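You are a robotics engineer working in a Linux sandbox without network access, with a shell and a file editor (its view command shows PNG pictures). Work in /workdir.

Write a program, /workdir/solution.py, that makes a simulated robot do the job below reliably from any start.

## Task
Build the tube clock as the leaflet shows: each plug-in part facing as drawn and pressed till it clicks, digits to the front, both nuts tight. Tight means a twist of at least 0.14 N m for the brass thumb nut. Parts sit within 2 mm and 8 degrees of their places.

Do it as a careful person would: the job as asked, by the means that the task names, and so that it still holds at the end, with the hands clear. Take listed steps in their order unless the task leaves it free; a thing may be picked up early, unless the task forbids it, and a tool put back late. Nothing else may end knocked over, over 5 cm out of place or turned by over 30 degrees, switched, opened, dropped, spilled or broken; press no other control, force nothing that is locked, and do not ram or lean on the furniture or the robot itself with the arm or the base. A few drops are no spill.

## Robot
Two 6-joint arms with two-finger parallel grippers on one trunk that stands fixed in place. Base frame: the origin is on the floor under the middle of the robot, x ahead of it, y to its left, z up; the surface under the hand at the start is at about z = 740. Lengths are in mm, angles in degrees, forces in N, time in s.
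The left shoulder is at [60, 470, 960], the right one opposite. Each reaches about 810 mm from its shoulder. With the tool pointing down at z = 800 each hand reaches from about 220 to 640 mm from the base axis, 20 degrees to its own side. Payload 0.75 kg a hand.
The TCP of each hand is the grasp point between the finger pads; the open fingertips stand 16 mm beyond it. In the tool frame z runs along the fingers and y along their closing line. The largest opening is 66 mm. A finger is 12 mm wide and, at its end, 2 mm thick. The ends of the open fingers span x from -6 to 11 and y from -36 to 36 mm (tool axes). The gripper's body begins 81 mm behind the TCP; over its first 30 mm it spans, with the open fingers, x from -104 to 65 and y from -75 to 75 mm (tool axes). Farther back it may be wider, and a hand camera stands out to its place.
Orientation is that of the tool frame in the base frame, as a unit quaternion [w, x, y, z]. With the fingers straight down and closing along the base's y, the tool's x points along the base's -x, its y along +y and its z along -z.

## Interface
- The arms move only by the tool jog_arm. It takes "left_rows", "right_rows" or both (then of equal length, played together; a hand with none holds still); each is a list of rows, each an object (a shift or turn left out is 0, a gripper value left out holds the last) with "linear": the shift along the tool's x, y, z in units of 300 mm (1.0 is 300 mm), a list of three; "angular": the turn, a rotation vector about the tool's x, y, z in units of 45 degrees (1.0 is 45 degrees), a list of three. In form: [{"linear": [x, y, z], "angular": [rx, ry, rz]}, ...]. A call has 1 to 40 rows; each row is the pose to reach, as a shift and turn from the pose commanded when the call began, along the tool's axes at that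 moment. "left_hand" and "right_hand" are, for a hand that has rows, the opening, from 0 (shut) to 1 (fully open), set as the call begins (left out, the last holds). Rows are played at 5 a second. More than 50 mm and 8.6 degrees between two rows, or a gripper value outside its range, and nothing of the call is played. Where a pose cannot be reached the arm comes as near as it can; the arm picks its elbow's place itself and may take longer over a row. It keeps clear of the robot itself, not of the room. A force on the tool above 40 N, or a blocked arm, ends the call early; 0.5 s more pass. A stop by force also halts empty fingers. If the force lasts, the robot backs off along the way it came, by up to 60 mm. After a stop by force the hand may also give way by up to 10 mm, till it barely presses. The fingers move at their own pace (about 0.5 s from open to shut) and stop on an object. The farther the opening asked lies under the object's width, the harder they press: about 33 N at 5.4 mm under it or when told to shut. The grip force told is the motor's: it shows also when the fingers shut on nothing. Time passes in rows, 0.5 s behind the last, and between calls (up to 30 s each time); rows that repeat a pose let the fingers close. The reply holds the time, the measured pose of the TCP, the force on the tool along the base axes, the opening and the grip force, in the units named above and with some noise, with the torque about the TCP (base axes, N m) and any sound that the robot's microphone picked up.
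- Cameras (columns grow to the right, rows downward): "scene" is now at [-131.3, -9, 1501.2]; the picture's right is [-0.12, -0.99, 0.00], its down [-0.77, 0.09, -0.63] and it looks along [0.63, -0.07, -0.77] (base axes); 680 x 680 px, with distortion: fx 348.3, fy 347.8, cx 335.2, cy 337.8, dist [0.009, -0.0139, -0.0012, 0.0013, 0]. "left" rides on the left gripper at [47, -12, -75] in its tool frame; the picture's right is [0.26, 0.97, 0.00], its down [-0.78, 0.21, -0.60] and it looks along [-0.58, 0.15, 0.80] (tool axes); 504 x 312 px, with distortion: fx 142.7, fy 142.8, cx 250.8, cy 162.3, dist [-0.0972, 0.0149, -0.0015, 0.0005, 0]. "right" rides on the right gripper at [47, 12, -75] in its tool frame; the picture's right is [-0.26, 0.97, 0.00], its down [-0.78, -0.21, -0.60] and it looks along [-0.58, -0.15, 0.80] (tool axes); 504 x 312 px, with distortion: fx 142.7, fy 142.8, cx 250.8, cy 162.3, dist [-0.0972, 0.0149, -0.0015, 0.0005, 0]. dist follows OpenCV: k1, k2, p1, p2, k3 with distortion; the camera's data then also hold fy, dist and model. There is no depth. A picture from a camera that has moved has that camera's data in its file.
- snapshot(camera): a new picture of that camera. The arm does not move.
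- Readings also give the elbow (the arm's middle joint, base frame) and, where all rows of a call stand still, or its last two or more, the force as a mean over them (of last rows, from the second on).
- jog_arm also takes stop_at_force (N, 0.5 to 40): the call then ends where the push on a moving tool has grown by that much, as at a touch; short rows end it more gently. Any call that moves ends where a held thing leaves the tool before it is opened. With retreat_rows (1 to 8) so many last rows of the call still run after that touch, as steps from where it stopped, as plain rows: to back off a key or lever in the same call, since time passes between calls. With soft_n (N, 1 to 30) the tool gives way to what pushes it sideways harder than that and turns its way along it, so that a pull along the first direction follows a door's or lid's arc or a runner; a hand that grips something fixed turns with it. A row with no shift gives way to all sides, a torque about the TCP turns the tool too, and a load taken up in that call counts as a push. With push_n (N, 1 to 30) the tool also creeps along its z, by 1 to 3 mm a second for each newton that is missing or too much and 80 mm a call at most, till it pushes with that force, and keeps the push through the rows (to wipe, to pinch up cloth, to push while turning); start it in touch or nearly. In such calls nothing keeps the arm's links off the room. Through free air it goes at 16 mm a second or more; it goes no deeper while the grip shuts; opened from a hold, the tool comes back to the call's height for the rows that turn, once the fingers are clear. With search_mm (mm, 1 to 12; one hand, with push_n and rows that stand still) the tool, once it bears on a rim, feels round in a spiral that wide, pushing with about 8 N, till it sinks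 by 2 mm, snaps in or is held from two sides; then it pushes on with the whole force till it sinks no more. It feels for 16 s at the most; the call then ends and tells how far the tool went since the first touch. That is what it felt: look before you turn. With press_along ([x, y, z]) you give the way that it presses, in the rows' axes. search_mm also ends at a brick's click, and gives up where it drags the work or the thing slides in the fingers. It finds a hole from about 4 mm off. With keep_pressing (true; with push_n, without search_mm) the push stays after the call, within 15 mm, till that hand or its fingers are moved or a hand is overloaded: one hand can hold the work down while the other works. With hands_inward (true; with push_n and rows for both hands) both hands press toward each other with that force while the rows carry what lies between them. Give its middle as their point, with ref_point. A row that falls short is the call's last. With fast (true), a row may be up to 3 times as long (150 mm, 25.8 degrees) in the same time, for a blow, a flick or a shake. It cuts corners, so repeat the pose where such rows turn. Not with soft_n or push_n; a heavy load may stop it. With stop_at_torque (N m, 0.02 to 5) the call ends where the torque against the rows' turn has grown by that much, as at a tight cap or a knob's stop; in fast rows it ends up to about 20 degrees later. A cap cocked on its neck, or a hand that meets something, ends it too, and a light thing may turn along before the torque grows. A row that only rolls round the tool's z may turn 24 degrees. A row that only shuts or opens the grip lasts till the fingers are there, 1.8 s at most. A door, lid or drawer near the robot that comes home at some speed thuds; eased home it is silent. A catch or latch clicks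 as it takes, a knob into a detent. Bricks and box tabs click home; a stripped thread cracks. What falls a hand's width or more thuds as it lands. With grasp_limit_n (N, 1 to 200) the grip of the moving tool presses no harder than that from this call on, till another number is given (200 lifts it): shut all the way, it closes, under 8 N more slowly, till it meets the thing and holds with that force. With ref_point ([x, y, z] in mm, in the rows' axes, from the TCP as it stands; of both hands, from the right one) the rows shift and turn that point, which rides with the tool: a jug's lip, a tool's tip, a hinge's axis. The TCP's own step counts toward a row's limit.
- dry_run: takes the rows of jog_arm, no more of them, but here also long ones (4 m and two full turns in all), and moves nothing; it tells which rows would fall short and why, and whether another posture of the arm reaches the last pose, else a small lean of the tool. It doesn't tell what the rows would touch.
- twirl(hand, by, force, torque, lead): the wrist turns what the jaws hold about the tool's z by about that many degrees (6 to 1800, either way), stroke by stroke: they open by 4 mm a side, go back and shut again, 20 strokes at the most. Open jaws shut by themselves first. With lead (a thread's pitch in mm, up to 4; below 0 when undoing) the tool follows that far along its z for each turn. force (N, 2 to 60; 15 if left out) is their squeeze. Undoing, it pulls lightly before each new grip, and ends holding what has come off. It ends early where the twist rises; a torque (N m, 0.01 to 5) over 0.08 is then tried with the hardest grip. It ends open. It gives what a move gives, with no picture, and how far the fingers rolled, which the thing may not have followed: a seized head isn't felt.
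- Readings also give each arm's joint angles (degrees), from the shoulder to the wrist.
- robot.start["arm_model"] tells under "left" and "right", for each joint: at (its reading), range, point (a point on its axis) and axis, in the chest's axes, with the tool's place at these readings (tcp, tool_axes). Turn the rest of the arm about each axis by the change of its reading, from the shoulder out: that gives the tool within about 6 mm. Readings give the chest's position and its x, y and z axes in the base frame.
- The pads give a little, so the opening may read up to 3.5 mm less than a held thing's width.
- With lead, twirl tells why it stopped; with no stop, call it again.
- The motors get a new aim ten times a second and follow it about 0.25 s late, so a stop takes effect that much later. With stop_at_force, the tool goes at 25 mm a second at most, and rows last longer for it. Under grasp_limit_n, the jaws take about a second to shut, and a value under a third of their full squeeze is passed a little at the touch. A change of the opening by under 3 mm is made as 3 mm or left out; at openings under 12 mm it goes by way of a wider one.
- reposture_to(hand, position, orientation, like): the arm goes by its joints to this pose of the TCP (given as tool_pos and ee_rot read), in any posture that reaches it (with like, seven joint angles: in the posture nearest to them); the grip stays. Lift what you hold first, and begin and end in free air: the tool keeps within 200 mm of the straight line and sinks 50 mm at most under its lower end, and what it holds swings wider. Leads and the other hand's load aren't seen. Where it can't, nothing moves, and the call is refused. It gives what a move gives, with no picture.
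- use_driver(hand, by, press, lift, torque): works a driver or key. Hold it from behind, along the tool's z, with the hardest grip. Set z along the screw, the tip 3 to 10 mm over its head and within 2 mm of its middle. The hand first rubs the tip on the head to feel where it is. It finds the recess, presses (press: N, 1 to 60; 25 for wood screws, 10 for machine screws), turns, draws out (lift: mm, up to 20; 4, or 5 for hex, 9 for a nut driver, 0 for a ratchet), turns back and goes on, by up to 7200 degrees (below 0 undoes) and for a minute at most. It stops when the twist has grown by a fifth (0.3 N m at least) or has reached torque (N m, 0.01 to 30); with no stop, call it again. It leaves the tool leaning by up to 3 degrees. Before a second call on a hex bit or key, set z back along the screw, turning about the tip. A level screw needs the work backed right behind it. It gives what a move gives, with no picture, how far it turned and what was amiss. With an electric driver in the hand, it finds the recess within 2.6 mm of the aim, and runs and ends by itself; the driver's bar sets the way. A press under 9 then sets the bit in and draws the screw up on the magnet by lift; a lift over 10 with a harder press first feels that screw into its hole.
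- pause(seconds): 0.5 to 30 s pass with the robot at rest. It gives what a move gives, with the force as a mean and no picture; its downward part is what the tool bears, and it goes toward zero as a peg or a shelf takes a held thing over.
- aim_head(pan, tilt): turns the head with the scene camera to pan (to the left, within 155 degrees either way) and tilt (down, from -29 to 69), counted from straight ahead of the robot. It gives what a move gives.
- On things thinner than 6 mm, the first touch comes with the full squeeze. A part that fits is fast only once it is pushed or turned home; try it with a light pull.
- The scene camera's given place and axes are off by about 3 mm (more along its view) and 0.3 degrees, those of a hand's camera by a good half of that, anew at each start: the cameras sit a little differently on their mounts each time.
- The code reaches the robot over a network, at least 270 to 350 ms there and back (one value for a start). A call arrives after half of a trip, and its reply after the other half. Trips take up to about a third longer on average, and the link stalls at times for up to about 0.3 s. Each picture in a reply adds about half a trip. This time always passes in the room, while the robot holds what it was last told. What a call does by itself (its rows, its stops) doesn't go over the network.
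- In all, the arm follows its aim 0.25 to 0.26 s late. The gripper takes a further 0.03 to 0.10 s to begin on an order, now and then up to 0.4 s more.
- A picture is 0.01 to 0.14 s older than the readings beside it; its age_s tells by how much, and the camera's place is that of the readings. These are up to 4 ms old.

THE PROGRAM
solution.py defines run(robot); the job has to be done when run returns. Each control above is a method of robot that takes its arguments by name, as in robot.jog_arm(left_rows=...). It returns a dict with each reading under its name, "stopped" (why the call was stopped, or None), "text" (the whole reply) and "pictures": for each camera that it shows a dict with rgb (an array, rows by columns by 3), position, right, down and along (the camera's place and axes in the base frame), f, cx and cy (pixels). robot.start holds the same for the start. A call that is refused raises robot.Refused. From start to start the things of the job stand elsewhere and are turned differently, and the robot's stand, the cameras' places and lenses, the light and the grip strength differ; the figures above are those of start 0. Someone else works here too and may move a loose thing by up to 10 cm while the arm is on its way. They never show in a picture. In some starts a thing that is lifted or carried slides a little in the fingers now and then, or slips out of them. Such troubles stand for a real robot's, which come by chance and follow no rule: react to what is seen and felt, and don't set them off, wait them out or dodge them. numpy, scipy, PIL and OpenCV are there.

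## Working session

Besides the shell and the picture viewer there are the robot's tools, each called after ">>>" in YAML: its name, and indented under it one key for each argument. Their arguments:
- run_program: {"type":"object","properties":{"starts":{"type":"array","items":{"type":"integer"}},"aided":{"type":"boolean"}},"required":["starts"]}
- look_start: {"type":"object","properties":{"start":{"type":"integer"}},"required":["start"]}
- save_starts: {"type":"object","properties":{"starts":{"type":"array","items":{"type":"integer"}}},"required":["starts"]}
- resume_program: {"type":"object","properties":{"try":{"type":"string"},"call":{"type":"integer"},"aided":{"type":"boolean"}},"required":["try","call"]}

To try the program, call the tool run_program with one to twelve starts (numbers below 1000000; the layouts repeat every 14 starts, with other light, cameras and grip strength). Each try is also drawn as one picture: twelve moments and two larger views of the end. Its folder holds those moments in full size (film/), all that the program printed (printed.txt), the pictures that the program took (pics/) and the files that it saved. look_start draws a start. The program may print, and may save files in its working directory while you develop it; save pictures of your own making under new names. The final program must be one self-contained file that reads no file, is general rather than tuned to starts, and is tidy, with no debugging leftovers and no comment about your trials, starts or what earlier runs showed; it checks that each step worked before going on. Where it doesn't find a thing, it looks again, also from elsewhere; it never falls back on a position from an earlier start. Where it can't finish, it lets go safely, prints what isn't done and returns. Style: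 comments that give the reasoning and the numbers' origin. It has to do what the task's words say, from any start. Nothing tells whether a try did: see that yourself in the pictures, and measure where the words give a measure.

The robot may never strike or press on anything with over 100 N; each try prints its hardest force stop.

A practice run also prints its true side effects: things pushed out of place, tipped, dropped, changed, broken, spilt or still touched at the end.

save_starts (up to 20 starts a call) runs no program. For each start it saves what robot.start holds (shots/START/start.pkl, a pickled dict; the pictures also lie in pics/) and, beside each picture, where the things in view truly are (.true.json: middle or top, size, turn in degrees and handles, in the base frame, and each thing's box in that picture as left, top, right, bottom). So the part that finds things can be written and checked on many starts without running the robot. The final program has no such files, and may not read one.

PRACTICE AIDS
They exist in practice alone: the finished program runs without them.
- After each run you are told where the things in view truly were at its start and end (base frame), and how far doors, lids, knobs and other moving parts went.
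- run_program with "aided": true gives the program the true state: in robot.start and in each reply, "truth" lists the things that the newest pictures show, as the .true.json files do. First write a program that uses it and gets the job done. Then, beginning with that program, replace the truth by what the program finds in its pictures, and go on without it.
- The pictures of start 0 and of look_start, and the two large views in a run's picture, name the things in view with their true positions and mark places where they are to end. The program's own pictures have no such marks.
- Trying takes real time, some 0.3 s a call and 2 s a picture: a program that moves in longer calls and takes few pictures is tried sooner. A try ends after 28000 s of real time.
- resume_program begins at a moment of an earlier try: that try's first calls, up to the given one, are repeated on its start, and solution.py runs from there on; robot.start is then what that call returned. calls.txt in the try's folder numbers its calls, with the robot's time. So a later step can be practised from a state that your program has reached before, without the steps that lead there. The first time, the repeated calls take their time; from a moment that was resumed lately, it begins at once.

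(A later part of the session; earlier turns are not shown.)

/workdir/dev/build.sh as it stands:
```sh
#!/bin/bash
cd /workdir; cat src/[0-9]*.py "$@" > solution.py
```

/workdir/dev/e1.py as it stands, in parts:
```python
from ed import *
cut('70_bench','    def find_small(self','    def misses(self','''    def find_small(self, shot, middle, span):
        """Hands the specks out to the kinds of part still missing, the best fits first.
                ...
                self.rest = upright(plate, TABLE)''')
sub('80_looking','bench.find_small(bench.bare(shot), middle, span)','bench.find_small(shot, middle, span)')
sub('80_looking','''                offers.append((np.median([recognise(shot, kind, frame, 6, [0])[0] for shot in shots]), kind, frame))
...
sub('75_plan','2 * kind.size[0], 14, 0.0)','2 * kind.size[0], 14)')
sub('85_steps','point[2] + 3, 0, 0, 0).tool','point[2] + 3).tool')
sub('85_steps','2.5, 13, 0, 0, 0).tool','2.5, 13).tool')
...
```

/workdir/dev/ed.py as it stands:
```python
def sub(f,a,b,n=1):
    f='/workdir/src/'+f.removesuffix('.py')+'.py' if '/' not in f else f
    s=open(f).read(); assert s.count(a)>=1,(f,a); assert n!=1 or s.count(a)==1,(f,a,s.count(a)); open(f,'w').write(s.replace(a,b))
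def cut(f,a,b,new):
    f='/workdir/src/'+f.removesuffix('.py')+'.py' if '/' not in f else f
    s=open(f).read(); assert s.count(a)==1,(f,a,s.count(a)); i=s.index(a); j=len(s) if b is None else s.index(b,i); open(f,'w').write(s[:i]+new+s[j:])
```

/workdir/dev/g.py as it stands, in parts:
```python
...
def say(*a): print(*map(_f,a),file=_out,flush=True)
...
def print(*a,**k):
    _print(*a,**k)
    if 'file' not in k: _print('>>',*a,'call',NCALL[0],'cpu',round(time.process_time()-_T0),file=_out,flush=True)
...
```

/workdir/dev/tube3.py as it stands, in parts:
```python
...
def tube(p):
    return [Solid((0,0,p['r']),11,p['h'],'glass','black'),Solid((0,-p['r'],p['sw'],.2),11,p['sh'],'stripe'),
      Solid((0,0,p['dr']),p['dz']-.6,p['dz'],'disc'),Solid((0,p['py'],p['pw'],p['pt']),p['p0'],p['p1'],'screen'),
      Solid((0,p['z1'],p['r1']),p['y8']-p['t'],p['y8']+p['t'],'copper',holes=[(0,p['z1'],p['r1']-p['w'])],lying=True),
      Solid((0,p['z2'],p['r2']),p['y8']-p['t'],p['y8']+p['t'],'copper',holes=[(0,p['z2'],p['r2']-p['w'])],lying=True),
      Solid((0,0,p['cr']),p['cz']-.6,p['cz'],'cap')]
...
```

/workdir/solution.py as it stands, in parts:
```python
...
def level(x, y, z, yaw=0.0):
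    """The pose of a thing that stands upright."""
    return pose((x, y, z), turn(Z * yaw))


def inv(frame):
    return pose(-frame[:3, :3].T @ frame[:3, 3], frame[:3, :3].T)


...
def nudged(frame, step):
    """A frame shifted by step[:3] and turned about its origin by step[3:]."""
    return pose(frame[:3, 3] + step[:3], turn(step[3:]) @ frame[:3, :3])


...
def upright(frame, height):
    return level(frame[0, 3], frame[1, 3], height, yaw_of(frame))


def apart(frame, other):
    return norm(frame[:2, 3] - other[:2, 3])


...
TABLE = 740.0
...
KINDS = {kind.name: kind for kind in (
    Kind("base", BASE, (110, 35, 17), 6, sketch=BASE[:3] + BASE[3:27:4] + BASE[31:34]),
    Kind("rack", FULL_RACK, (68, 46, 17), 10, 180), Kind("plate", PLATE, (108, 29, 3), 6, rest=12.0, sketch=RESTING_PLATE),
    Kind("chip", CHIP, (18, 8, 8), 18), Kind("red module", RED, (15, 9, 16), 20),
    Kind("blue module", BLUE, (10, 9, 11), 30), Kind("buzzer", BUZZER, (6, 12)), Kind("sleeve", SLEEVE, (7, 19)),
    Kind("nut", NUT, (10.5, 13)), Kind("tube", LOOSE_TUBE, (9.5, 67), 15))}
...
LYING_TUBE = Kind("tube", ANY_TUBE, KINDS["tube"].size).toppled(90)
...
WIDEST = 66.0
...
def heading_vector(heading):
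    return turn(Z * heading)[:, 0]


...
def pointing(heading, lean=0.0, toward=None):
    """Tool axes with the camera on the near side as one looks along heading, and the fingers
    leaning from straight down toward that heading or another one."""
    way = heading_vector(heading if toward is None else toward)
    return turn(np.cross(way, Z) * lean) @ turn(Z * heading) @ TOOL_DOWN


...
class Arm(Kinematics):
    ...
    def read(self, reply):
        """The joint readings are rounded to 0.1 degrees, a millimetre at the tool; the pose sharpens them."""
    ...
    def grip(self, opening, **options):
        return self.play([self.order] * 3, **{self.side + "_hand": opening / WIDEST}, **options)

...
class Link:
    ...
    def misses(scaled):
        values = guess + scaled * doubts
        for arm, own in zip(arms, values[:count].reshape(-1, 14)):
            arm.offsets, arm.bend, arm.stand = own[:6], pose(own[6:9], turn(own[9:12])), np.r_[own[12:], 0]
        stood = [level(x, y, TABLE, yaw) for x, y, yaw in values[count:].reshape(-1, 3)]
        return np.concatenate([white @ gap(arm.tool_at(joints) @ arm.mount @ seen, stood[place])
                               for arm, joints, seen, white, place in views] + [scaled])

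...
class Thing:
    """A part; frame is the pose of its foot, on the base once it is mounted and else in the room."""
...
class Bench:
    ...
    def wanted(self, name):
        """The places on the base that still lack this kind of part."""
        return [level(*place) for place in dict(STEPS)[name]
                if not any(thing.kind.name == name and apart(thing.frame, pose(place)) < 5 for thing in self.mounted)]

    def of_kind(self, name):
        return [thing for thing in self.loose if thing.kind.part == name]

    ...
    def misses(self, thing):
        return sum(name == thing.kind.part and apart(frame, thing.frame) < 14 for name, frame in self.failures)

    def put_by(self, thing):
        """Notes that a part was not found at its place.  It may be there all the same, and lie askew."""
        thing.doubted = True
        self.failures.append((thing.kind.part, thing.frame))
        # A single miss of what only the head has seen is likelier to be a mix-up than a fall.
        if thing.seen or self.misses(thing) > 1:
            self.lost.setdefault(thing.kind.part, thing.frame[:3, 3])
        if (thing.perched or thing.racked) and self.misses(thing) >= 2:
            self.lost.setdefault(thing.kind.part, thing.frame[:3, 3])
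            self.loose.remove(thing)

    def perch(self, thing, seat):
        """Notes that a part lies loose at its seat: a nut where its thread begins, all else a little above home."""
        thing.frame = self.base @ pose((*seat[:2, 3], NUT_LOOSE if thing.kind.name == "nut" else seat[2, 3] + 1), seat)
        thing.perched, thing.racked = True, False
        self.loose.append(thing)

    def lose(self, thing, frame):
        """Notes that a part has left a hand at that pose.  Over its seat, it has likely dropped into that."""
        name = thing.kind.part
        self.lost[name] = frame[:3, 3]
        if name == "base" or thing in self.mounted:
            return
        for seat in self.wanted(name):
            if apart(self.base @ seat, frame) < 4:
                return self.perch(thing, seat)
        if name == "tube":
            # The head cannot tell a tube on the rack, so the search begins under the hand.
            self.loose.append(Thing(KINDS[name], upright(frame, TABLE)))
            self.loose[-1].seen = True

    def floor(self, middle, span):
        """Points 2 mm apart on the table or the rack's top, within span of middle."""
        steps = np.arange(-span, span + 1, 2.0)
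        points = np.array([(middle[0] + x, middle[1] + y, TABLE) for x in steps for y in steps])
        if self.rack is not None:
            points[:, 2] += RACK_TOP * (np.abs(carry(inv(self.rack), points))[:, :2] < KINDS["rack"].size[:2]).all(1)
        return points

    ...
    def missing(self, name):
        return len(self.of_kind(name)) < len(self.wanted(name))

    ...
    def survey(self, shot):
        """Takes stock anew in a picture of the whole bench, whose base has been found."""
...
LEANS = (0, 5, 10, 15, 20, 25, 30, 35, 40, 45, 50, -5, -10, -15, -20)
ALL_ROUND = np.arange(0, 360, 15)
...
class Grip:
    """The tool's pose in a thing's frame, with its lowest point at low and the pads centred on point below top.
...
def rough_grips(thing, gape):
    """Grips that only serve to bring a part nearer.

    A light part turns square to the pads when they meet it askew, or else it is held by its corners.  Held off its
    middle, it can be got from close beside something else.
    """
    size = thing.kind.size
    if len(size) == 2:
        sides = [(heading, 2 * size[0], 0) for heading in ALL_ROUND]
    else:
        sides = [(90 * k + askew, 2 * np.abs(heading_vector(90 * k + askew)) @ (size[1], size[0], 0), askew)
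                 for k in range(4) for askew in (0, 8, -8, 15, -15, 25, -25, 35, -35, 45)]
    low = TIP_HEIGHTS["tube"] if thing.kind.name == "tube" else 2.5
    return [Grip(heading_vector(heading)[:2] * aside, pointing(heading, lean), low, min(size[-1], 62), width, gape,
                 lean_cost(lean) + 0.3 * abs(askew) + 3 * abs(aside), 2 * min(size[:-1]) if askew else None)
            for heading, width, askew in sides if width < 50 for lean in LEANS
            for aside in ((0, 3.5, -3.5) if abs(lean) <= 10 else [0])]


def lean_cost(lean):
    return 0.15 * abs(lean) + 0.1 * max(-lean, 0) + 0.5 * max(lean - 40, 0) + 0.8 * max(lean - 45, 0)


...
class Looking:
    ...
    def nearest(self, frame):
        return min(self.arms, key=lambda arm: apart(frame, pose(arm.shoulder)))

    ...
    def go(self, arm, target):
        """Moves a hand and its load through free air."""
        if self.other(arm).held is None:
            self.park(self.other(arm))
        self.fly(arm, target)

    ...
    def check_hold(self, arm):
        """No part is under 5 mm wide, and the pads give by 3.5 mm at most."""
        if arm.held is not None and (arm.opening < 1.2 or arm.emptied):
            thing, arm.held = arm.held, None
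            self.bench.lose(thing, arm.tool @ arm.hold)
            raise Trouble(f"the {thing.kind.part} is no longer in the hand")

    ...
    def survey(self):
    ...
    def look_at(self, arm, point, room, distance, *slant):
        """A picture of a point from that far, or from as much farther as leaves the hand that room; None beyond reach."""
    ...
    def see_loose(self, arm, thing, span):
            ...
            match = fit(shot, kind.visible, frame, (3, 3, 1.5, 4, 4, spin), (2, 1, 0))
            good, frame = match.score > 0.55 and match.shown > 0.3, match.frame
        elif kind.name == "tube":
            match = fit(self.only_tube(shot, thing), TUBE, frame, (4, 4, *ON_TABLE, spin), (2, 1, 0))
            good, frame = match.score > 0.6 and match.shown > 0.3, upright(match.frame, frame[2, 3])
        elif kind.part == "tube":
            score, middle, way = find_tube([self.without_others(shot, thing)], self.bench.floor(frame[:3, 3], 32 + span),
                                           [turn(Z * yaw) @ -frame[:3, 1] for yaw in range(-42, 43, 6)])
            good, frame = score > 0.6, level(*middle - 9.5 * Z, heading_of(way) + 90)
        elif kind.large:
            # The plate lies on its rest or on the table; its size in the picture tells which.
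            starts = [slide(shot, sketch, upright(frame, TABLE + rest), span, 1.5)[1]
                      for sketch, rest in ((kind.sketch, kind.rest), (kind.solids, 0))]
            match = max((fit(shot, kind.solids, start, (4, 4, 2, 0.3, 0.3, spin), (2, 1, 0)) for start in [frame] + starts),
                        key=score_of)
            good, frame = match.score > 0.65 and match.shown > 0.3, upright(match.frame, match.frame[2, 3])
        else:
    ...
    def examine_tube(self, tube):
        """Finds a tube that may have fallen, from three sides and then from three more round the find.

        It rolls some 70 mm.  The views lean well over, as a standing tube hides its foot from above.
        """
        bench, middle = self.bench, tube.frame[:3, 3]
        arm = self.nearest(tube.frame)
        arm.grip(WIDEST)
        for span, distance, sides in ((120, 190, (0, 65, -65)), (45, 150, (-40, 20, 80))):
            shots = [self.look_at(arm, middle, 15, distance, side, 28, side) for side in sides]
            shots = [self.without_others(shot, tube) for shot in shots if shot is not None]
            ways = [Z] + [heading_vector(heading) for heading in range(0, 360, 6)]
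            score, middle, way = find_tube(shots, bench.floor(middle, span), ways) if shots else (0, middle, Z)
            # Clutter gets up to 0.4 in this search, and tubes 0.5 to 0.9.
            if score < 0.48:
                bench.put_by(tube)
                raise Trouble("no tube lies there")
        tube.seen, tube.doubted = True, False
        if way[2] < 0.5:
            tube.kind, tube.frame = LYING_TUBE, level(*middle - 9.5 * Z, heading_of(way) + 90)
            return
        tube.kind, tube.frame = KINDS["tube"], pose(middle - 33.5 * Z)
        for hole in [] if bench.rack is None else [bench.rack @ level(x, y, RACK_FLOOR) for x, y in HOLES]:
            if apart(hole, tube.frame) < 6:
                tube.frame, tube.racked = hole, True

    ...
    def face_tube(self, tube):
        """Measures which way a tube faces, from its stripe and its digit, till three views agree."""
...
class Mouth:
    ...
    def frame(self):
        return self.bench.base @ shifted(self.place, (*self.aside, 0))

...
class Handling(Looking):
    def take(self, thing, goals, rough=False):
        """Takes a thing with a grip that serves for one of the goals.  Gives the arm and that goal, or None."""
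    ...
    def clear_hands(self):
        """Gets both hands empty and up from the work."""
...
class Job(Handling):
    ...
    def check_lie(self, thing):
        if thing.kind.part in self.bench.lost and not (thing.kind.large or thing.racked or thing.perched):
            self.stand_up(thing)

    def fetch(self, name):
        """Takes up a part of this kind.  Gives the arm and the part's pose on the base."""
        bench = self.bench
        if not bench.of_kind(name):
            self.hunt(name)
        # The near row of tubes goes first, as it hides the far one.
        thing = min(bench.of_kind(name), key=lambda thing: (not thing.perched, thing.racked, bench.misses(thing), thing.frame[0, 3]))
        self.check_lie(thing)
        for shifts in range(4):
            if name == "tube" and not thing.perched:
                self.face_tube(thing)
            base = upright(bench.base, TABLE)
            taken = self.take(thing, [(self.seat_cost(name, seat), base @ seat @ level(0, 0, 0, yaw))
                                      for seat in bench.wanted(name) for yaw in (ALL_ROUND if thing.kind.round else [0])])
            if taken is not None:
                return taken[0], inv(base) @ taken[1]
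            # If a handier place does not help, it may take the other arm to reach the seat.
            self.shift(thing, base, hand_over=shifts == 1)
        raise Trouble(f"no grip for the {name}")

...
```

View /workdir/v/a.png

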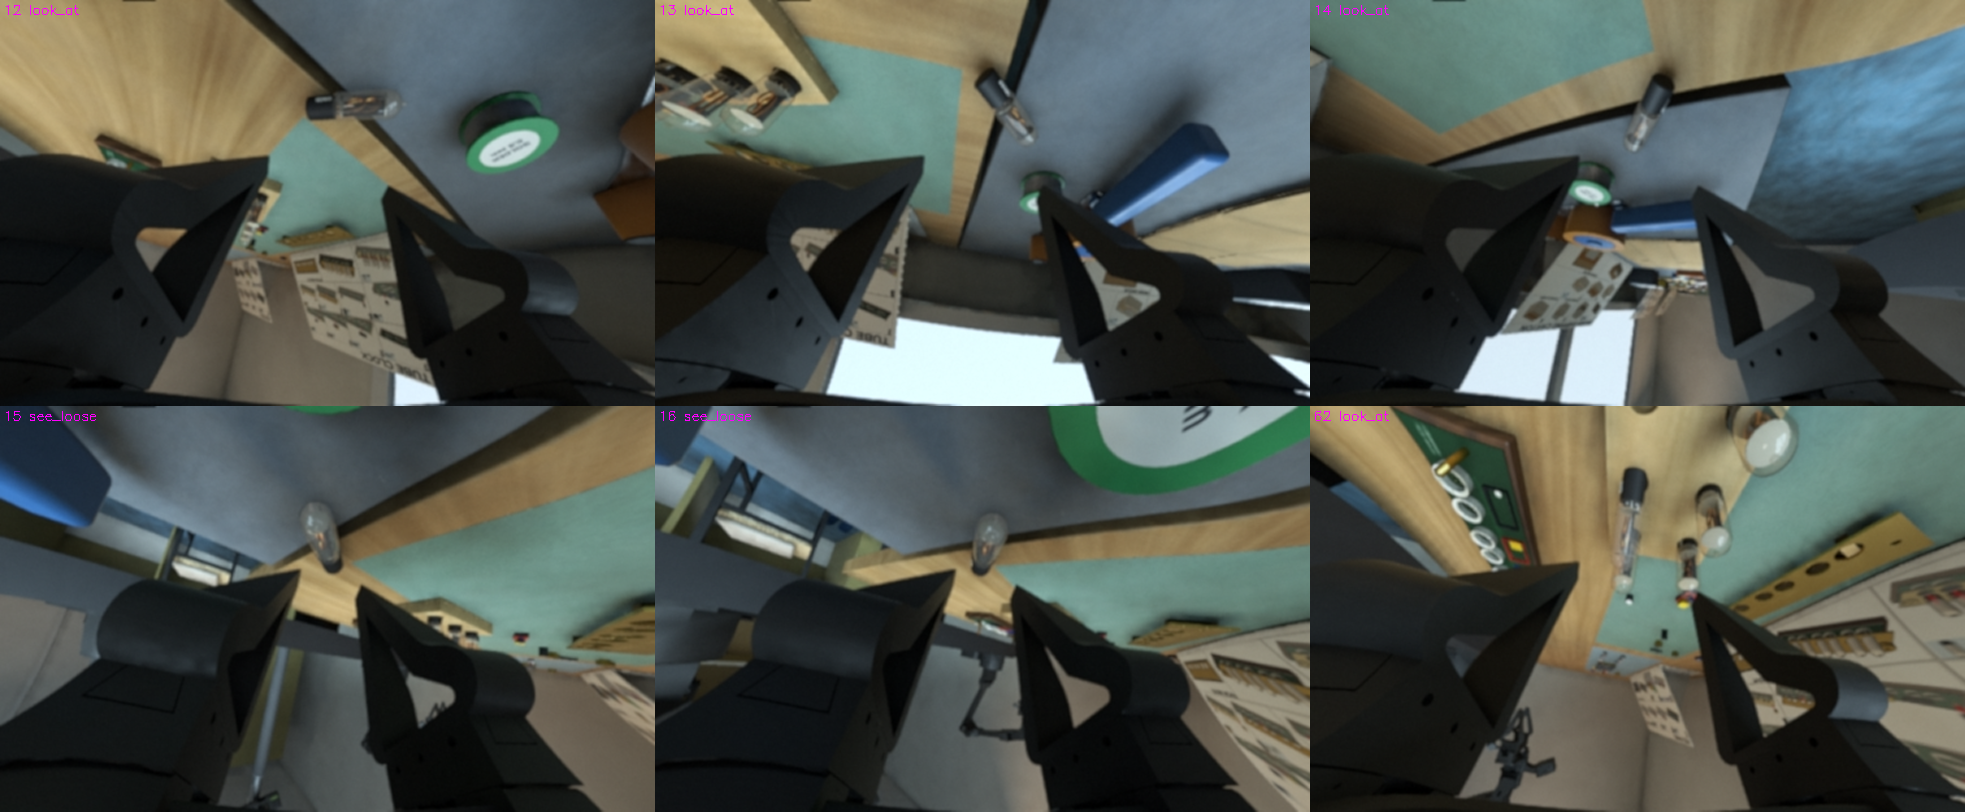

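```bash
cd /workdir/dev; export OMP_NUM_THREADS=1; python - <<'E'
from ed import *
sub('80_looking','good, frame = score > 0.6, level','good, frame = score > 0.42, level')
cut('80_looking','''        It rolls some 70 mm.''','''            shots = [self.without''','''        It rolls up to 120 mm.  A standing tube hides its foot from above, so only a lying one is looked at steeply.
        """
        bench, middle, way = self.bench, tube.frame[:3, 3], Z
        arm = self.nearest(tube.frame)
        arm.grip(WIDEST)
        for span, distance, sides in ((130, 190, (0, 65, -65)), (45, 140, (-40, 20, 80))):
            shots = [self.look_at(arm, middle, 15, distance, side, 28 * way[2], side) for side in sides]
''')
cut('70_bench','''        if (thing.perched or thing.racked) and''','''    def perch''','''        if (thing.perched or thing.racked) and self.misses(thing) >= 2:
            self.loose.remove(thing)
            self.miss(thing.kind.part, thing.frame)

    def miss(self, name, frame):
        """Notes where a part has gone missing.  The head cannot tell a tube on the rack, so that is sought there first."""
        self.lost[name] = frame[:3, 3]
        if name == "tube":
            self.loose.append(Thing(KINDS[name], upright(frame, TABLE)))
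            self.loose[-1].seen = True

''')
cut('70_bench','''        name = thing.kind.part
        self.lost[name] = frame''','''    def floor''','''        if thing.kind.name == "base" or thing in self.mounted:
            return
        for seat in self.wanted(thing.kind.part):
            if apart(self.base @ seat, frame) < 4:
                return self.perch(thing, seat)
        self.miss(thing.kind.part, frame)

''')
sub('85_steps','key=lambda thing: (not thing.perched, thing.racked, bench.misses(thing), thing.frame[0, 3]))','key=lambda thing: (\n            not thing.perched, bench.misses(thing) + thing.fumbles, thing.racked, thing.frame[0, 3]))')
E
cat > x.py <<'E'
RESUME=('057_start43',118)
def alltubes(): return ' '.join(f"{t['centre']}/{t['tilt']}/{t['yaw']}".replace('.0','') for t in TRUTH.get('last') or [] if t['name']=='digit tube' and (t['tilt'] or abs(t['centre'][2]-778)>1))
def main(job):
    b=job.bench; job.survey()
    for k,(to,tilt) in enumerate((((400,215,748),(0,25,0)),((400,-130,748),(20,-15,0)))):
        thing=min(b.of_kind('tube'),key=lambda t:(not t.racked,t.frame[0,3]))
        say('=== DROP',k,thing.frame[:3,3])
        try:
            arm,goal=job.take(thing,[(0,level(*to,y)) for y in ALL_ROUND],rough=True)
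            job.go(arm,nudged(goal,(0,0,0,*tilt))@inv(arm.hold))
            arm.grip(34); arm.emptied=True; job.check_hold(arm)
        except Trouble as t: print('Trouble',t)
        for n in range(2):
            try:
                job.clear_hands(); job.survey(); say(alltubes())
                thing=min((t for t in b.of_kind('tube') if t not in DONE),key=lambda t:(t.racked,b.misses(t),t.frame[0,3]))
                job.check_lie(thing); job.face_tube(thing); say('RECOVERED',alltubes()); DONE.append(thing)
                break
            except Trouble as t: print('Trouble',t)
        else: return
DONE=[]
E
./build.sh dev/g.py dev/x.py; python -c "import ast;ast.parse(open('/workdir/solution.py').read())"
```

```text
(no output)
```

>>> resume_program:
  try: "057_start43"
  call: 118
  aided: true

```text
start 43: the program ran to its end; ended at 452 s after 53 calls; force stops 0; side effects: none; picture: runs/061_start43/film.png
truly, at the start (base frame, mm): clock base middle [426.0, -153.0, 764.0], turned 174.0 degrees; gold cover plate middle [624.0, 43.0, 753.0], turned -94.0 degrees; black sleeve middle [566.0, -166.0, 749.0], turned 168.0 degrees; black sleeve middle [315.0, -241.0, 749.0], turned -10.0 degrees; controller chip middle [606.0, -303.0, 744.0], turned 158.0 degrees; red power module middle [535.0, -29.0, 748.0], turned 82.0 degrees; blue timer module middle [738.0, -293.0, 746.0], turned 67.0 degrees; round buzzer middle [463.0, -72.0, 746.0], turned -28.0 degrees; brass thumb nut middle [582.0, -234.0, 746.0], turned 48.0 degrees; brass thumb nut middle [655.0, -287.0, 746.0], turned 168.0 degrees; digit tube middle [412.0, 138.0, 778.0], turned -70.0 degrees; digit tube middle [422.0, 93.0, 778.0], turned -92.0 degrees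; digit tube middle [432.0, 48.0, 778.0], turned -53.0 degrees; digit tube middle [463.0, 149.0, 778.0], turned -83.0 degrees; digit tube middle [473.0, 104.0, 778.0], turned -66.0 degrees; digit tube middle [483.0, 59.0, 778.0], turned -106.0 degrees
truly, at the end (base frame, mm): clock base middle [301.0, -18.0, 764.0], turned -90.0 degrees; gold cover plate middle [624.0, 43.0, 753.0], turned -94.0 degrees; black sleeve middle [566.0, -166.0, 749.0], turned 168.0 degrees; black sleeve middle [315.0, -241.0, 749.0], turned -10.0 degrees; controller chip middle [606.0, -303.0, 744.0], turned 158.0 degrees; red power module middle [535.0, -29.0, 748.0], turned 82.0 degrees; blue timer module middle [738.0, -293.0, 746.0], turned 67.0 degrees; round buzzer middle [463.0, -72.0, 746.0], turned -28.0 degrees; brass thumb nut middle [582.0, -234.0, 746.0], turned 48.0 degrees; brass thumb nut middle [655.0, -287.0, 746.0], turned 168.0 degrees; digit tube middle [427.0, 181.0, 749.0], turned 84.0 degrees; digit tube middle [423.0, 93.0, 778.0], turned -92.0 degrees; digit tube middle [432.0, 48.0, 778.0], turned -53.0 degrees; digit tube middle [463.0, 149.0, 778.0], turned -82.0 degrees; digit tube middle [473.0, 104.0, 778.0], turned -65.0 degrees; digit tube middle [483.0, 59.0, 778.0], turned -106.0 degrees
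Trouble the tube is no longer in the hand
Trouble the fallen tube is out of reach
Trouble the fallen tube is out of reach
```

```bash
cd /workdir; cut -c1-210 runs/061_start43/out.txt | grep -v "^>\", line\|^== recover\|^survey" | head -90
```

```text
=== DROP 0 [412.7 139.3 745.0]
  plan tube [412.7 139.3] 102.52 left lean -0 roll -0 w 19.0 to [400.0 215.0] leeway 31.69 41.03
   loose #1 tube 0.83 moved [-1.1 0.6 -0.0] err [-1.4 2.0 0.0] 172.5
   loose #2 tube 0.77 moved [-0.2 0.3 -0.0] err [-1.6 2.2 0.0] 172.5
   gripped #3 0.76 moved [-0.1 -0.2 0.0 -0.0] tip 44.76 err [-0.9 2.7 -0.0] 172.5 tilt 1
  took tube open 17.4 grip 33.1 call 132
>> Trouble the tube is no longer in the hand call 135 cpu 5
[427, 181, 749]/90/84
   find_tube #7 3 0.75 [420.3 179.8 749.5] [1.0 -0.3 0.0]
   find_tube #10 3 0.83 [425.5 180.4 749.5] [1.0 -0.2 0.0]
  examined tube #10 fallen tube [425.5 180.4 740.0] 80.58 False err [-1.5 -0.6] tilt 90 z [736.0, 763.0]
  plan fallen tube [425.5 180.4] 80.58 none
  plan fallen tube [425.5 180.4] 80.58 none
>> Trouble the fallen tube is out of reach call 153 cpu 17
 line 2848, in run  line 2874, in main  line 2421, in check_lie  line 2334, in stand_up  line 2318, in shift
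[427, 181, 749]/90/84
   find_tube #14 3 0.8 [420.4 180.1 749.5] [1.0 -0.2 0.0]
   find_tube #17 3 0.85 [425.6 180.6 749.5] [1.0 -0.2 0.0]
  examined tube #17 fallen tube [425.6 180.6 740.0] 79.83 False err [-1.4 -0.4] tilt 90 z [736.0, 763.0]
  plan fallen tube [425.6 180.6] 79.83 none
  plan fallen tube [425.6 180.6] 79.83 none
>> Trouble the fallen tube is out of reach call 171 cpu 32
```

```bash
cd /workdir/dev; export OMP_NUM_THREADS=1; python - <<'E'
from ed import *
sub('75_plan','''    return [Grip(heading_vector(heading)[:2] * aside, pointing(heading, lean), low, min(size[-1], 62), width, gape,
                 lean_cost(lean) + 0.3 * abs(askew) + 3 * abs(aside), 2 * min(size[:-1]) if askew else None)
            for heading, width, askew in sides if width < 50 for lean in LEANS
            for aside in ((0, 3.5, -3.5) if abs(lean) <= 10 else [0])]''','''    play = 24 if thing.kind is LYING_TUBE else 3.5
    return [Grip(heading_vector(heading)[:2] * aside * play, pointing(heading, lean), low, min(size[-1], 62), width, gape,
                 lean_cost(lean) + 0.3 * abs(askew) + 10 * abs(aside), 2 * min(size[:-1]) if askew else None)
            for heading, width, askew in sides if width < 50 and not (askew and play > 10) for lean in LEANS
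            for aside in ((0, 1, -1) if abs(lean) <= 10 else [0])]''')
E
./build.sh dev/g.py dev/x.py; python -c "import ast;ast.parse(open('/workdir/solution.py').read())"
```

```text
(no output)
```

>>> resume_program:
  try: "057_start43"
  call: 118
  aided: true

```text
start 43: the program ran to its end; ended at 933 s after 245 calls; force stops 0; side effects: none; picture: runs/062_start43/film.png
truly, at the start (base frame, mm): clock base middle [426.0, -153.0, 764.0], turned 174.0 degrees; gold cover plate middle [624.0, 43.0, 753.0], turned -94.0 degrees; black sleeve middle [566.0, -166.0, 749.0], turned 168.0 degrees; black sleeve middle [315.0, -241.0, 749.0], turned -10.0 degrees; controller chip middle [606.0, -303.0, 744.0], turned 158.0 degrees; red power module middle [535.0, -29.0, 748.0], turned 82.0 degrees; blue timer module middle [738.0, -293.0, 746.0], turned 67.0 degrees; round buzzer middle [463.0, -72.0, 746.0], turned -28.0 degrees; brass thumb nut middle [582.0, -234.0, 746.0], turned 48.0 degrees; brass thumb nut middle [655.0, -287.0, 746.0], turned 168.0 degrees; digit tube middle [412.0, 138.0, 778.0], turned -70.0 degrees; digit tube middle [422.0, 93.0, 778.0], turned -92.0 degrees; digit tube middle [432.0, 48.0, 778.0], turned -53.0 degrees; digit tube middle [463.0, 149.0, 778.0], turned -83.0 degrees; digit tube middle [473.0, 104.0, 778.0], turned -66.0 degrees; digit tube middle [483.0, 59.0, 778.0], turned -106.0 degrees
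truly, at the end (base frame, mm): clock base middle [301.0, -18.0, 764.0], turned -90.0 degrees; gold cover plate middle [624.0, 43.0, 753.0], turned -94.0 degrees; black sleeve middle [566.0, -166.0, 749.0], turned 168.0 degrees; black sleeve middle [315.0, -241.0, 749.0], turned -10.0 degrees; controller chip middle [606.0, -303.0, 744.0], turned 158.0 degrees; red power module middle [535.0, -29.0, 748.0], turned 82.0 degrees; blue timer module middle [738.0, -293.0, 746.0], turned 67.0 degrees; round buzzer middle [463.0, -72.0, 746.0], turned -28.0 degrees; brass thumb nut middle [582.0, -234.0, 746.0], turned 48.0 degrees; digit tube middle [368.0, 221.0, 773.0], turned -74.0 degrees; digit tube middle [469.0, -172.0, 773.0], turned 112.0 degrees; digit tube middle [432.0, 48.0, 778.0], turned -52.0 degrees; digit tube middle [463.0, 149.0, 778.0], turned -82.0 degrees; digit tube middle [473.0, 104.0, 778.0], turned -65.0 degrees; digit tube middle [483.0, 59.0, 778.0], turned -105.0 degrees; cover rest middle [624.0, 43.0, 746.0], turned -96.0 degrees
Trouble the tube is no longer in the hand
Trouble the tube is no longer in the hand
```

```bash
cd /workdir; cut -c1-210 runs/062_start43/out.txt | grep -v "^>\", line\|^== recover\|^survey" | head -90
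```

```text
=== DROP 0 [412.8 139.3 745.0]
  plan tube [412.8 139.3] 102.53 left lean -0 roll -0 w 19.0 to [400.0 215.0] leeway 31.68 41.03
   loose #1 tube 0.83 moved [-1.1 0.6 -0.0] err [-1.4 2.0 0.0] 172.5
   loose #2 tube 0.76 moved [-0.4 0.1 -0.0] err [-1.7 2.1 0.0] 172.5
   gripped #3 0.8 moved [-0.1 0.0 0.0 -0.0] tip 45.46 err [-1.2 2.4 -0.0] 172.5 tilt 1
  took tube open 17.3 grip 33.0 call 131
>> Trouble the tube is no longer in the hand call 134 cpu 5
[427, 195, 750]/90/81
   find_tube #7 3 0.81 [424.6 198.1 749.5] [1.0 -0.1 0.0]
   find_tube #10 3 0.61 [424.1 197.7 749.5] [1.0 -0.2 0.0]
  examined tube #10 fallen tube [424.1 197.7 740.0] 78.64 False err [-38.9 48.7] tilt 0 z [745.0, 812.0]
  plan fallen tube [424.1 197.7] 78.64 none
  plan fallen tube [424.1 197.7] 78.64 left lean 5 roll -0 w 19.0 to [340.0 200.0] leeway 32.77 30.32
   find_tube #11 1 0.73 [487.3 192.2 749.5] [1.0 -0.0 0.0]
   loose #11 fallen tube  moved [63.2 -5.5 8.6] err [-9.7 2.2] tilt 90 z [739.0, 760.0]
  plan fallen tube [487.3 192.2] 87.25 left lean -0 roll -0 w 19.0 to [340.0 200.0] leeway 18.34 32.8
   find_tube #12 1 0.74 [494.2 190.7 749.5] [1.0 -0.1 0.0]
   loose #12 fallen tube  moved [6.9 -1.5 -4.0] err [-2.8 0.7] tilt 90 z [739.0, 760.0]
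   find_tube #13 1 0.9 [494.5 191.9 749.5] [1.0 -0.1 0.0]
   loose #13 fallen tube  moved [0.3 1.2 -0.0] err [-2.5 1.9] tilt 90 z [739.0, 760.0]
   table left 0.54 err [-2.6 1.8] tilt 90 z [739.0, 760.0]
   gripped #14 0.51 moved [0.0 0.0 0.0 0.0] tip 2.12 err [-1.6 2.6] tilt 88 z [737.0, 763.0]
  took fallen tube open 17.2 grip 32.3 call 171
   find_tube #17 3 0.82 [336.5 201.4 749.5] [0.8 0.6 0.0]
   find_tube #20 3 0.86 [339.2 201.3 749.5] [0.9 0.5 0.0]
  examined tube #20 fallen tube [339.2 201.3 740.0] 121.29 False err [-1.8 3.3] tilt 90 z [738.0, 761.0]
  plan fallen tube [339.2 201.3] 121.29 left lean 45 roll -0 w 19.0 to [356.8 220.2] leeway 24.71 22.84
   find_tube #21 1 0.63 [343.4 205.0 749.5] [0.8 0.6 0.0]
   loose #21 fallen tube  moved [4.2 3.6 2.7] err [2.4 7.0] tilt 90 z [738.0, 761.0]
   find_tube #22 1 0.67 [345.7 205.2 749.5] [0.9 0.5 0.0]
   loose #22 fallen tube  moved [2.3 0.2 -3.5] err [4.7 7.2] tilt 90 z [738.0, 761.0]
   table left 0.28 err [5.1 7.5] tilt 90 z [738.0, 761.0]
   gripped #23 0.59 moved [0.0 0.0 0.0 0.0] tip 1.98 err [5.5 5.8] tilt 90 z [738.0, 761.0]
  took fallen tube open 17.2 grip 33.3 call 208
   find_tube #26 3 0.72 [365.3 222.5 773.5] [0.0 0.0 1.0]
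   find_tube #29 3 0.8 [368.3 222.0 773.5] [0.0 0.0 1.0]
  examined tube #29 tube [368.3 222.0 740.0] 0.0 False err [0.3 1.0 0.0] 74.0
  face #32 3 views 0.88 err [-1.3 2.1 -0.3] 0.5
RECOVERED [368, 221, 773]/0/-74
=== DROP 1 [422.7 94.4 745.0]
  plan tube [422.7 94.4] 102.63 right lean 25 roll -0 w 19.0 to [400.0 -130.0] leeway 6.74 13.46
   loose #33 tube 0.80 moved [-0.6 0.1 0.0] err [-0.9 1.5 0.0] -165.4
   loose #34 tube 0.77 moved [-0.2 0.1 0.0] err [-1.1 1.6 0.0] -165.4
   gripped #35 0.61 moved [-0.4 -0.4 0.1 0.0] tip 45.57 err [-0.1 1.5 0.0] -165.4
  took tube open 17.5 grip 33.0 call 255
>> Trouble the tube is no longer in the hand call 258 cpu 33
[368, 221, 773]/0/-74 [378, -155, 750]/90/-32
   find_tube #39 3 0.85 [375.6 -155.1 749.5] [-0.5 -0.8 0.0]
   find_tube #42 3 0.86 [375.3 -153.4 749.5] [-0.6 -0.8 0.0]
  examined tube #42 fallen tube [375.3 -153.4 740.0] -35.62 False err [-2.7 1.6] tilt 90 z [738.0, 761.0]
  plan fallen tube [375.3 -153.4] -35.62 none
  plan fallen tube [375.3 -153.4] -35.62 right lean -0 roll -0 w 19.0 to [415.0 -100.0] leeway 31.85 21.8
   find_tube #43 1 0.81 [374.9 -154.2 749.5] [-0.6 -0.8 0.0]
   loose #43 fallen tube  moved [-0.4 -0.8 -0.1] err [-3.1 0.8] tilt 90 z [738.0, 761.0]
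   find_tube #44 1 0.85 [377.1 -156.2 749.5] [-0.5 -0.9 0.0]
   loose #44 fallen tube  moved [2.3 -2.0 5.7] err [-0.9 -1.2] tilt 90 z [738.0, 761.0]
   table right 0.13 err [-0.9 -1.3] tilt 90 z [738.0, 761.0]
   gripped #45 0.54 moved [0.0 0.0 0.0 0.0] tip 3.49 err [-1.6 -0.4] tilt 89 z [738.0, 762.0]
  took fallen tube open 17.2 grip 33.4 call 293
   find_tube #48 3 0.81 [415.7 -97.4 749.5] [0.0 -1.0 0.0]
   find_tube #51 3 0.95 [414.7 -99.3 749.5] [-0.0 -1.0 0.0]
  examined tube #51 fallen tube [414.7 -99.3 740.0] -0.0 False err [-1.3 -0.3] tilt 90 z [738.0, 761.0]
  plan fallen tube [414.7 -99.3] -0.0 right lean 45 roll -0 w 19.0 to [460.2 -166.8] leeway 26.95 17.21
   find_tube #52 1 0.69 [410.7 -108.2 749.5] [-0.1 -1.0 0.0]
   loose #52 fallen tube  moved [-4.1 -8.9 -6.5] err [-5.3 -9.2] tilt 90 z [738.0, 761.0]
   find_tube #53 1 0.7 [407.8 -108.3 749.5] [-0.2 -1.0 0.0]
   loose #53 fallen tube  moved [-2.9 -0.1 -5.3] err [-8.2 -9.3] tilt 90 z [738.0, 761.0]
   table right -0.21 err [-8.1 -9.0] tilt 90 z [738.0, 761.0]
   gripped #54 0.2 moved [0.0 0.0 0.0 0.0] tip 2.63 err [-3.3 -9.9] tilt 88 z [739.0, 761.0]
  took fallen tube open 17.7 grip 33.3 call 330
   find_tube #57 3 0.89 [469.4 -169.8 773.5] [0.0 0.0 1.0]
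   find_tube #60 3 0.84 [468.9 -169.5 773.5] [0.0 0.0 1.0]
  examined tube #60 tube [468.9 -169.5 740.0] 0.0 False err [-0.1 2.5 0.0] -112.0
  face #64 4 views 0.89 err [-1.2 2.4 0.0] -4.3
RECOVERED [368, 221, 773]/0/-74 [469, -172, 773]/0/112
```

```bash
cd /workdir; for f in runs/0[3-5]*/out.txt; do grep -H -B3 -A3 "no longer in the hand" $f | grep -v "^--" | cut -c1-200 | grep -v "line [0-9]*, in _run\|^.*survey" ; done | grep -v "05[89]_\|053_" | head -80
```

```text
runs/032_start1/out.txt-  plan red module [531.5 -31.7] 80.0 right lean -20 roll -0 w 18 to [313.8 -19.0] leeway 2.09 5.84
runs/032_start1/out.txt-   loose #32 red module 0.93 1.0 moved [0.5 2.5 2.2] err [-3.1 -0.1 0.0] 0.2
runs/032_start1/out.txt-   loose #33 red module 0.92 1.0 moved [0.0 -0.2 0.4] err [-3.0 -0.3 0.0] 0.6
runs/032_start1/out.txt:>> Trying again: the red module is no longer in the hand. call 121 cpu 101
runs/032_start1/out.txt-== recover call 121 last shot #33 last score 0.92
runs/032_start1/out.txt- line 1880, in build  line 1787, in mount  line 1600, in fetch  line 1486, in take  line 1453, in check_hold
runs/032_start3/out.txt-   press 15.0 F [-0.3 1.6 19.4] moved [-0.1 -0.1 -0.1] z 24.6
runs/032_start3/out.txt-   held #46 0.85 moved [1.3 0.2 0.7 0.1 -0.0 -0.1] err [1.3 0.1 2.7] -0.3 tilt 3
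runs/032_start3/out.txt-   base #46 0.79 0.72 moved [-0.2 -0.1 0.2 -0.1] err [2.3 1.7 0.2] 0.1
runs/032_start3/out.txt:>> Trying again: the blue module is no longer in the hand. call 193 cpu 95
runs/032_start3/out.txt-== recover call 193 last shot #46 last score 0.79
runs/032_start3/out.txt- line 1790, in mount  line 1697, in plug_in  line 1722, in enter  line 1677, in line_up  line 1453, in check_hold
runs/032_start6/out.txt-  plan red module [514.1 -93.5] 120.0 right lean -0 roll -0 w 18 to [318.2 -13.9] leeway 2.31 19.9
runs/032_start6/out.txt-   loose #33 red module 0.96 1.0 moved [-2.4 1.8 -3.9] err [-2.4 -0.7 0.0] 0.1
runs/032_start6/out.txt-   loose #34 red module 0.9 1.0 moved [0.0 -0.0 0.1] err [-2.4 -0.7 0.0] 0.2
runs/032_start6/out.txt:>> Trying again: the red module is no longer in the hand. call 142 cpu 91
runs/032_start6/out.txt-== recover call 142 last shot #34 last score 0.9
runs/032_start6/out.txt- line 1880, in build  line 1787, in mount  line 1600, in fetch  line 1486, in take  line 1453, in check_hold
runs/032_start6/out.txt-  plan red module [513.8 -90.9] 120.0 right lean -0 roll -0 w 18 to [318.7 -14.4] leeway 1.66 19.94
runs/032_start6/out.txt-   loose #36 red module 0.95 1.0 moved [-2.3 0.0 -4.0] err [-2.4 -0.9 -0.5] 0.0
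runs/032_start6/out.txt-   loose #37 red module 0.87 0.99 moved [0.5 -0.2 -0.3] err [-2.0 -1.1 -0.5] -0.3
runs/032_start6/out.txt:>> Trying again: the red module is no longer in the hand. call 162 cpu 100
runs/032_start6/out.txt-== recover call 162 last shot #37 last score 0.87
runs/032_start6/out.txt- line 1880, in build  line 1787, in mount  line 1600, in fetch  line 1486, in take  line 1453, in check_hold
runs/032_start6/out.txt-  plan blue module [435.9 -75.5] -102.31 right lean -0 roll -0 w 18 to [327.7 -54.8] leeway 13.66 25.31
runs/032_start6/out.txt-   loose #48 blue module 0.94 1.0 moved [0.0 -0.0 -0.8] err [-2.1 -1.5 -0.5] -0.1
runs/032_start6/out.txt-   loose #49 blue module 0.96 1.0 moved [-0.1 0.1 0.4] err [-2.2 -1.4 -0.5] 0.3
runs/032_start6/out.txt:>> Trying again: the blue module is no longer in the hand. call 224 cpu 115
runs/032_start6/out.txt-== recover call 224 last shot #49 last score 0.96
runs/032_start6/out.txt- line 1880, in build  line 1787, in mount  line 1600, in fetch  line 1489, in take  line 1453, in check_hold
runs/032_start6/out.txt-  plan blue module [430.9 -77.5] -104.92 right lean -0 roll -0 w 18 to [327.7 -55.1] leeway 14.74 25.34
runs/032_start6/out.txt-   loose #52 blue module 0.96 1.0 moved [0.1 0.0 -0.1] err [-2.0 -0.5 -0.5] -1.0
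runs/032_start6/out.txt-   loose #53 blue module 0.97 1.0 moved [-0.1 0.1 0.6] err [-2.1 -0.5 -0.5] -0.4
runs/032_start6/out.txt:>> Trying again: the blue module is no longer in the hand. call 246 cpu 122
runs/032_start6/out.txt-== recover call 246 last shot #53 last score 0.97
runs/032_start6/out.txt- line 1880, in build  line 1787, in mount  line 1600, in fetch  line 1486, in take  line 1453, in check_hold
runs/032_start6/out.txt-   loose #56 blue module 0.96 1.0 moved [-0.1 -0.3 -0.3] err [-1.4 -0.9 -0.5] -1.3
runs/032_start6/out.txt-   loose #57 blue module 0.96 1.0 moved [0.1 0.5 0.4] err [-1.3 -0.4 -0.5] -0.9
runs/032_start6/out.txt-  took blue module open 16.0 grip 31.5 hold [3.7 0.0 23.4] call 271
runs/032_start6/out.txt:>> Trying again: the blue module is no longer in the hand. call 273 cpu 129
runs/032_start6/out.txt-== recover call 273 last shot #57 last score 0.96
runs/032_start6/out.txt- line 1722, in enter  line 1672, in line_up  line 1337, in go  line 1343, in fly  line 1453, in check_hold
runs/039_start3/out.txt-  took base open 17.1 grip 29.3 hold [4.0 14.2 37.3] call 28
runs/039_start3/out.txt-   held #11 0.86 moved [0.0 -0.0 -0.3 -0.2 -0.3 0.0] err [4.2 2.3 0.4] -0.2 tilt 1
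runs/039_start3/out.txt-   call 30 stopped in row 5 (left hand): the held thing left the tool; the commanded pose is now the  
runs/039_start3/out.txt:  File "solution.py", line 1642, in place_base   File "solution.py", line 1570, in set_down   File "solution.py", line 1372, in go   File "solution.py", line 1378, in fly   Fil
runs/043_start19/out.txt-  took base open 17.1 grip 33.1 call 31
runs/043_start19/out.txt-   held #11 0.85 moved [-0.1 -0.2 -0.1 0.5 -0.4 0.3] err [2.4 1.9 -0.3] -0.6 tilt 1
runs/043_start19/out.txt-   call 33 stopped in row 9 (right hand): the held thing left the tool; the 
runs/043_start19/out.txt:>> Trouble: the base is no longer in the hand. call 33 cpu 29
runs/043_start19/out.txt-== recover call 33 last shot #11 last scores 0.88 0.84 0.85
runs/043_start19/out.txt- line 1978, in place_base  line 1875, in set_down  line 1429, in go  line 1435, in fly  line 1443, in check_hold
runs/043_start19/out.txt-   gripped #73 0.86 moved [-1.0 -0.2 -0.0 -0.0] tip 2.38 err [3.8 -0.1 1.6] tilt 1
runs/043_start19/out.txt-  took nut open 18.9 grip 32.9 call 387
runs/043_start19/out.txt-   call 388 stopped in row 5 (right hand): the held thing left the tool; the 
runs/043_start19/out.txt:>> Trouble: the nut is no longer in the hand. call 388 cpu 125
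runs/043_start19/out.txt-== recover call 388 last shot #73 last scores 0.90 0.86
runs/043_start19/out.txt- line 1858, in insert  line 1809, in hover  line 1429, in go  line 1435, in fly  line 1443, in check_hold
runs/043_start20/out.txt-  took base open 17.1 grip 30.6 call 64
runs/043_start20/out.txt-   held #14 0.88 moved [0.1 0.0 0.1 0.0 0.1 -0.1] err [-1.1 2.5 -1.2] -0.2 tilt 2
runs/043_start20/out.txt-   call 66 stopped in row 11 (left hand): the held thing left the tool; the 
runs/043_start20/out.txt:>> Trouble: the base is no longer in the hand. call 66 cpu 33
runs/043_start20/out.txt-== recover call 66 last shot #14 last scores 0.87 0.86 0.88
runs/043_start20/out.txt- line 1978, in place_base  line 1875, in set_down  line 1429, in go  line 1435, in fly  line 1443, in check_hold
runs/048_start15/out.txt-   loose #9 base 0.88 moved [-0.0 -0.1 -0.0] err [-2.0 -0.2 0.0] -0.2
runs/048_start15/out.txt-   gripped #10 0.83 moved [0.1 -0.1 -0.1 -0.3] tip 19.82 err [-1.1 -0.3 0.1] 0.1
runs/048_start15/out.txt-   call 28 stopped in row 7 (right hand): the held thing left the tool; the 
runs/048_start15/out.txt:>> Trouble: the base is no longer in the hand. call 29 cpu 40
runs/048_start15/out.txt-== recover call 29 last shot #10 last scores 0.88 0.83
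runs/048_start15/out.txt- line 2395, in build  line 2137, in prepare  line 2160, in place_base  line 1894, in take  line 1552, in check_hold
runs/048_start15/out.txt-   loose #13 base 0.88 moved [0.2 0.1 0.0] err [-1.3 -0.3 0.0] -0.1
runs/048_start15/out.txt-   gripped #14 0.76 moved [0.1 -0.2 -0.2 -0.1] tip 20.0 err [-1.5 -0.3 0.2] -0.1
runs/048_start15/out.txt-   call 47 stopped in row 7 (right hand): the held thing left the tool; the 
runs/048_start15/out.txt:>> Trouble: the base is no longer in the hand. call 48 cpu 63
runs/048_start15/out.txt-== recover call 48 last shot #14 last scores 0.88 0.76
runs/048_start15/out.txt- line 2395, in build  line 2137, in prepare  line 2160, in place_base  line 1894, in take  line 1552, in check_hold
runs/048_start15/out.txt-  took base open 17.1 grip 32.7 call 65
runs/048_start15/out.txt-   held #19 0.87 moved [0.2 0.2 -0.5 -0.1 -0.3 0.1] err [-2.0 -0.6 0.3] -0.1 tilt 1
runs/048_start15/out.txt-   call 67 stopped in row 21 (right hand): the held thing left the tool; th 
runs/048_start15/out.txt:>> Trouble: the base is no longer in the hand. call 67 cpu 83
```

```bash
cd /workdir; for f in runs/0[45]*/out.txt; do awk -v f=$(basename $(dirname $f)) '/^  took/{n++; last=$0} /left the tool/{print f, "lift#" n, last, "|", substr($0,1,40)}' $f; done | cut -c1-150; ls runs | tr '\n' ' ' | cut -c1-2500
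```

```text
043_start19 lift#1   took base open 17.1 grip 33.1 call 31 |    call 33 stopped in row 9 (right hand)
043_start19 lift#10   took nut open 18.9 grip 32.9 call 387 |    call 388 stopped in row 5 (right hand
043_start20 lift#2   took base open 17.1 grip 30.6 call 64 |    call 66 stopped in row 11 (left hand)
048_start15 lift#  |    call 28 stopped in row 7 (right hand)
048_start15 lift#  |    call 47 stopped in row 7 (right hand)
048_start15 lift#1   took base open 17.1 grip 32.7 call 65 |    call 67 stopped in row 21 (right hand
048_start23 lift#2   took chip open 14.4 grip 33.1 call 79 |    call 229 stopped in row 11 (left hand
055_start41 lift#2   took base open 17.2 grip 25.4 call 54 |    call 56 stopped in row 7 (left hand):
057_start28 lift#10   took nut open 19.4 grip 23.2 call 542 |    call 543 stopped in row 5 (right hand
057_start43 lift#1   took base open 17.1 grip 33.2 call 32 |    call 34 stopped in row 5 (right hand)
057_start43 lift#1   took base open 17.1 grip 33.2 call 32 |    call 48 stopped in row 5 (right hand)
057_start43 lift#2   took base open 17.1 grip 32.9 call 65 |    call 67 stopped in row 22 (right hand
002_start3 003_start0 004_start3 005_start3 006_start3 006_start7 007_start3 008_start3 008_start9 009_start3 010_start3 011_start3 012_start3 013_start3 014_start3 015_start3 016_start3 017_start3 018_start3 019_start3 020_start3 021_start3 022_start3 023_start3 024_start3 025_start3 026_start0 027_start0 028_start0 029_start0 030_start0 031_start0 032_start1 032_start2 032_start3 032_start4 032_start5 032_start6 033_start1 033_start2 033_start3 033_start5 033_start6 033_start7 033_start8 033_start9 034_start7 035_start7 036_start3 037_start3 038_start9 039_start3 039_start7 040_start2 040_start5 041_start2 041_start5 042_start2 043_start14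 043_start15 043_start16 043_start17 043_start18 043_start19 043_start20 043_start21 043_start22 043_start23 043_start24 043_start25 044_start23 045_start0 046_start14 046_start17 046_start22 047_start23 048_start15 048_start23 049_start23 050_start23 051_start15 051_start16 051_start17 051_start19 052_start19 053_start19 054_start19 055_start28 055_start32 055_start34 055_start35 055_start36 055_start37 055_start38 055_start39 055_start40 055_start41 057_start28 057_start35 057_start39 057_start41 057_start43 057_start44 058_start43 059_start43 060_start43 061_start43 062_start43 
```

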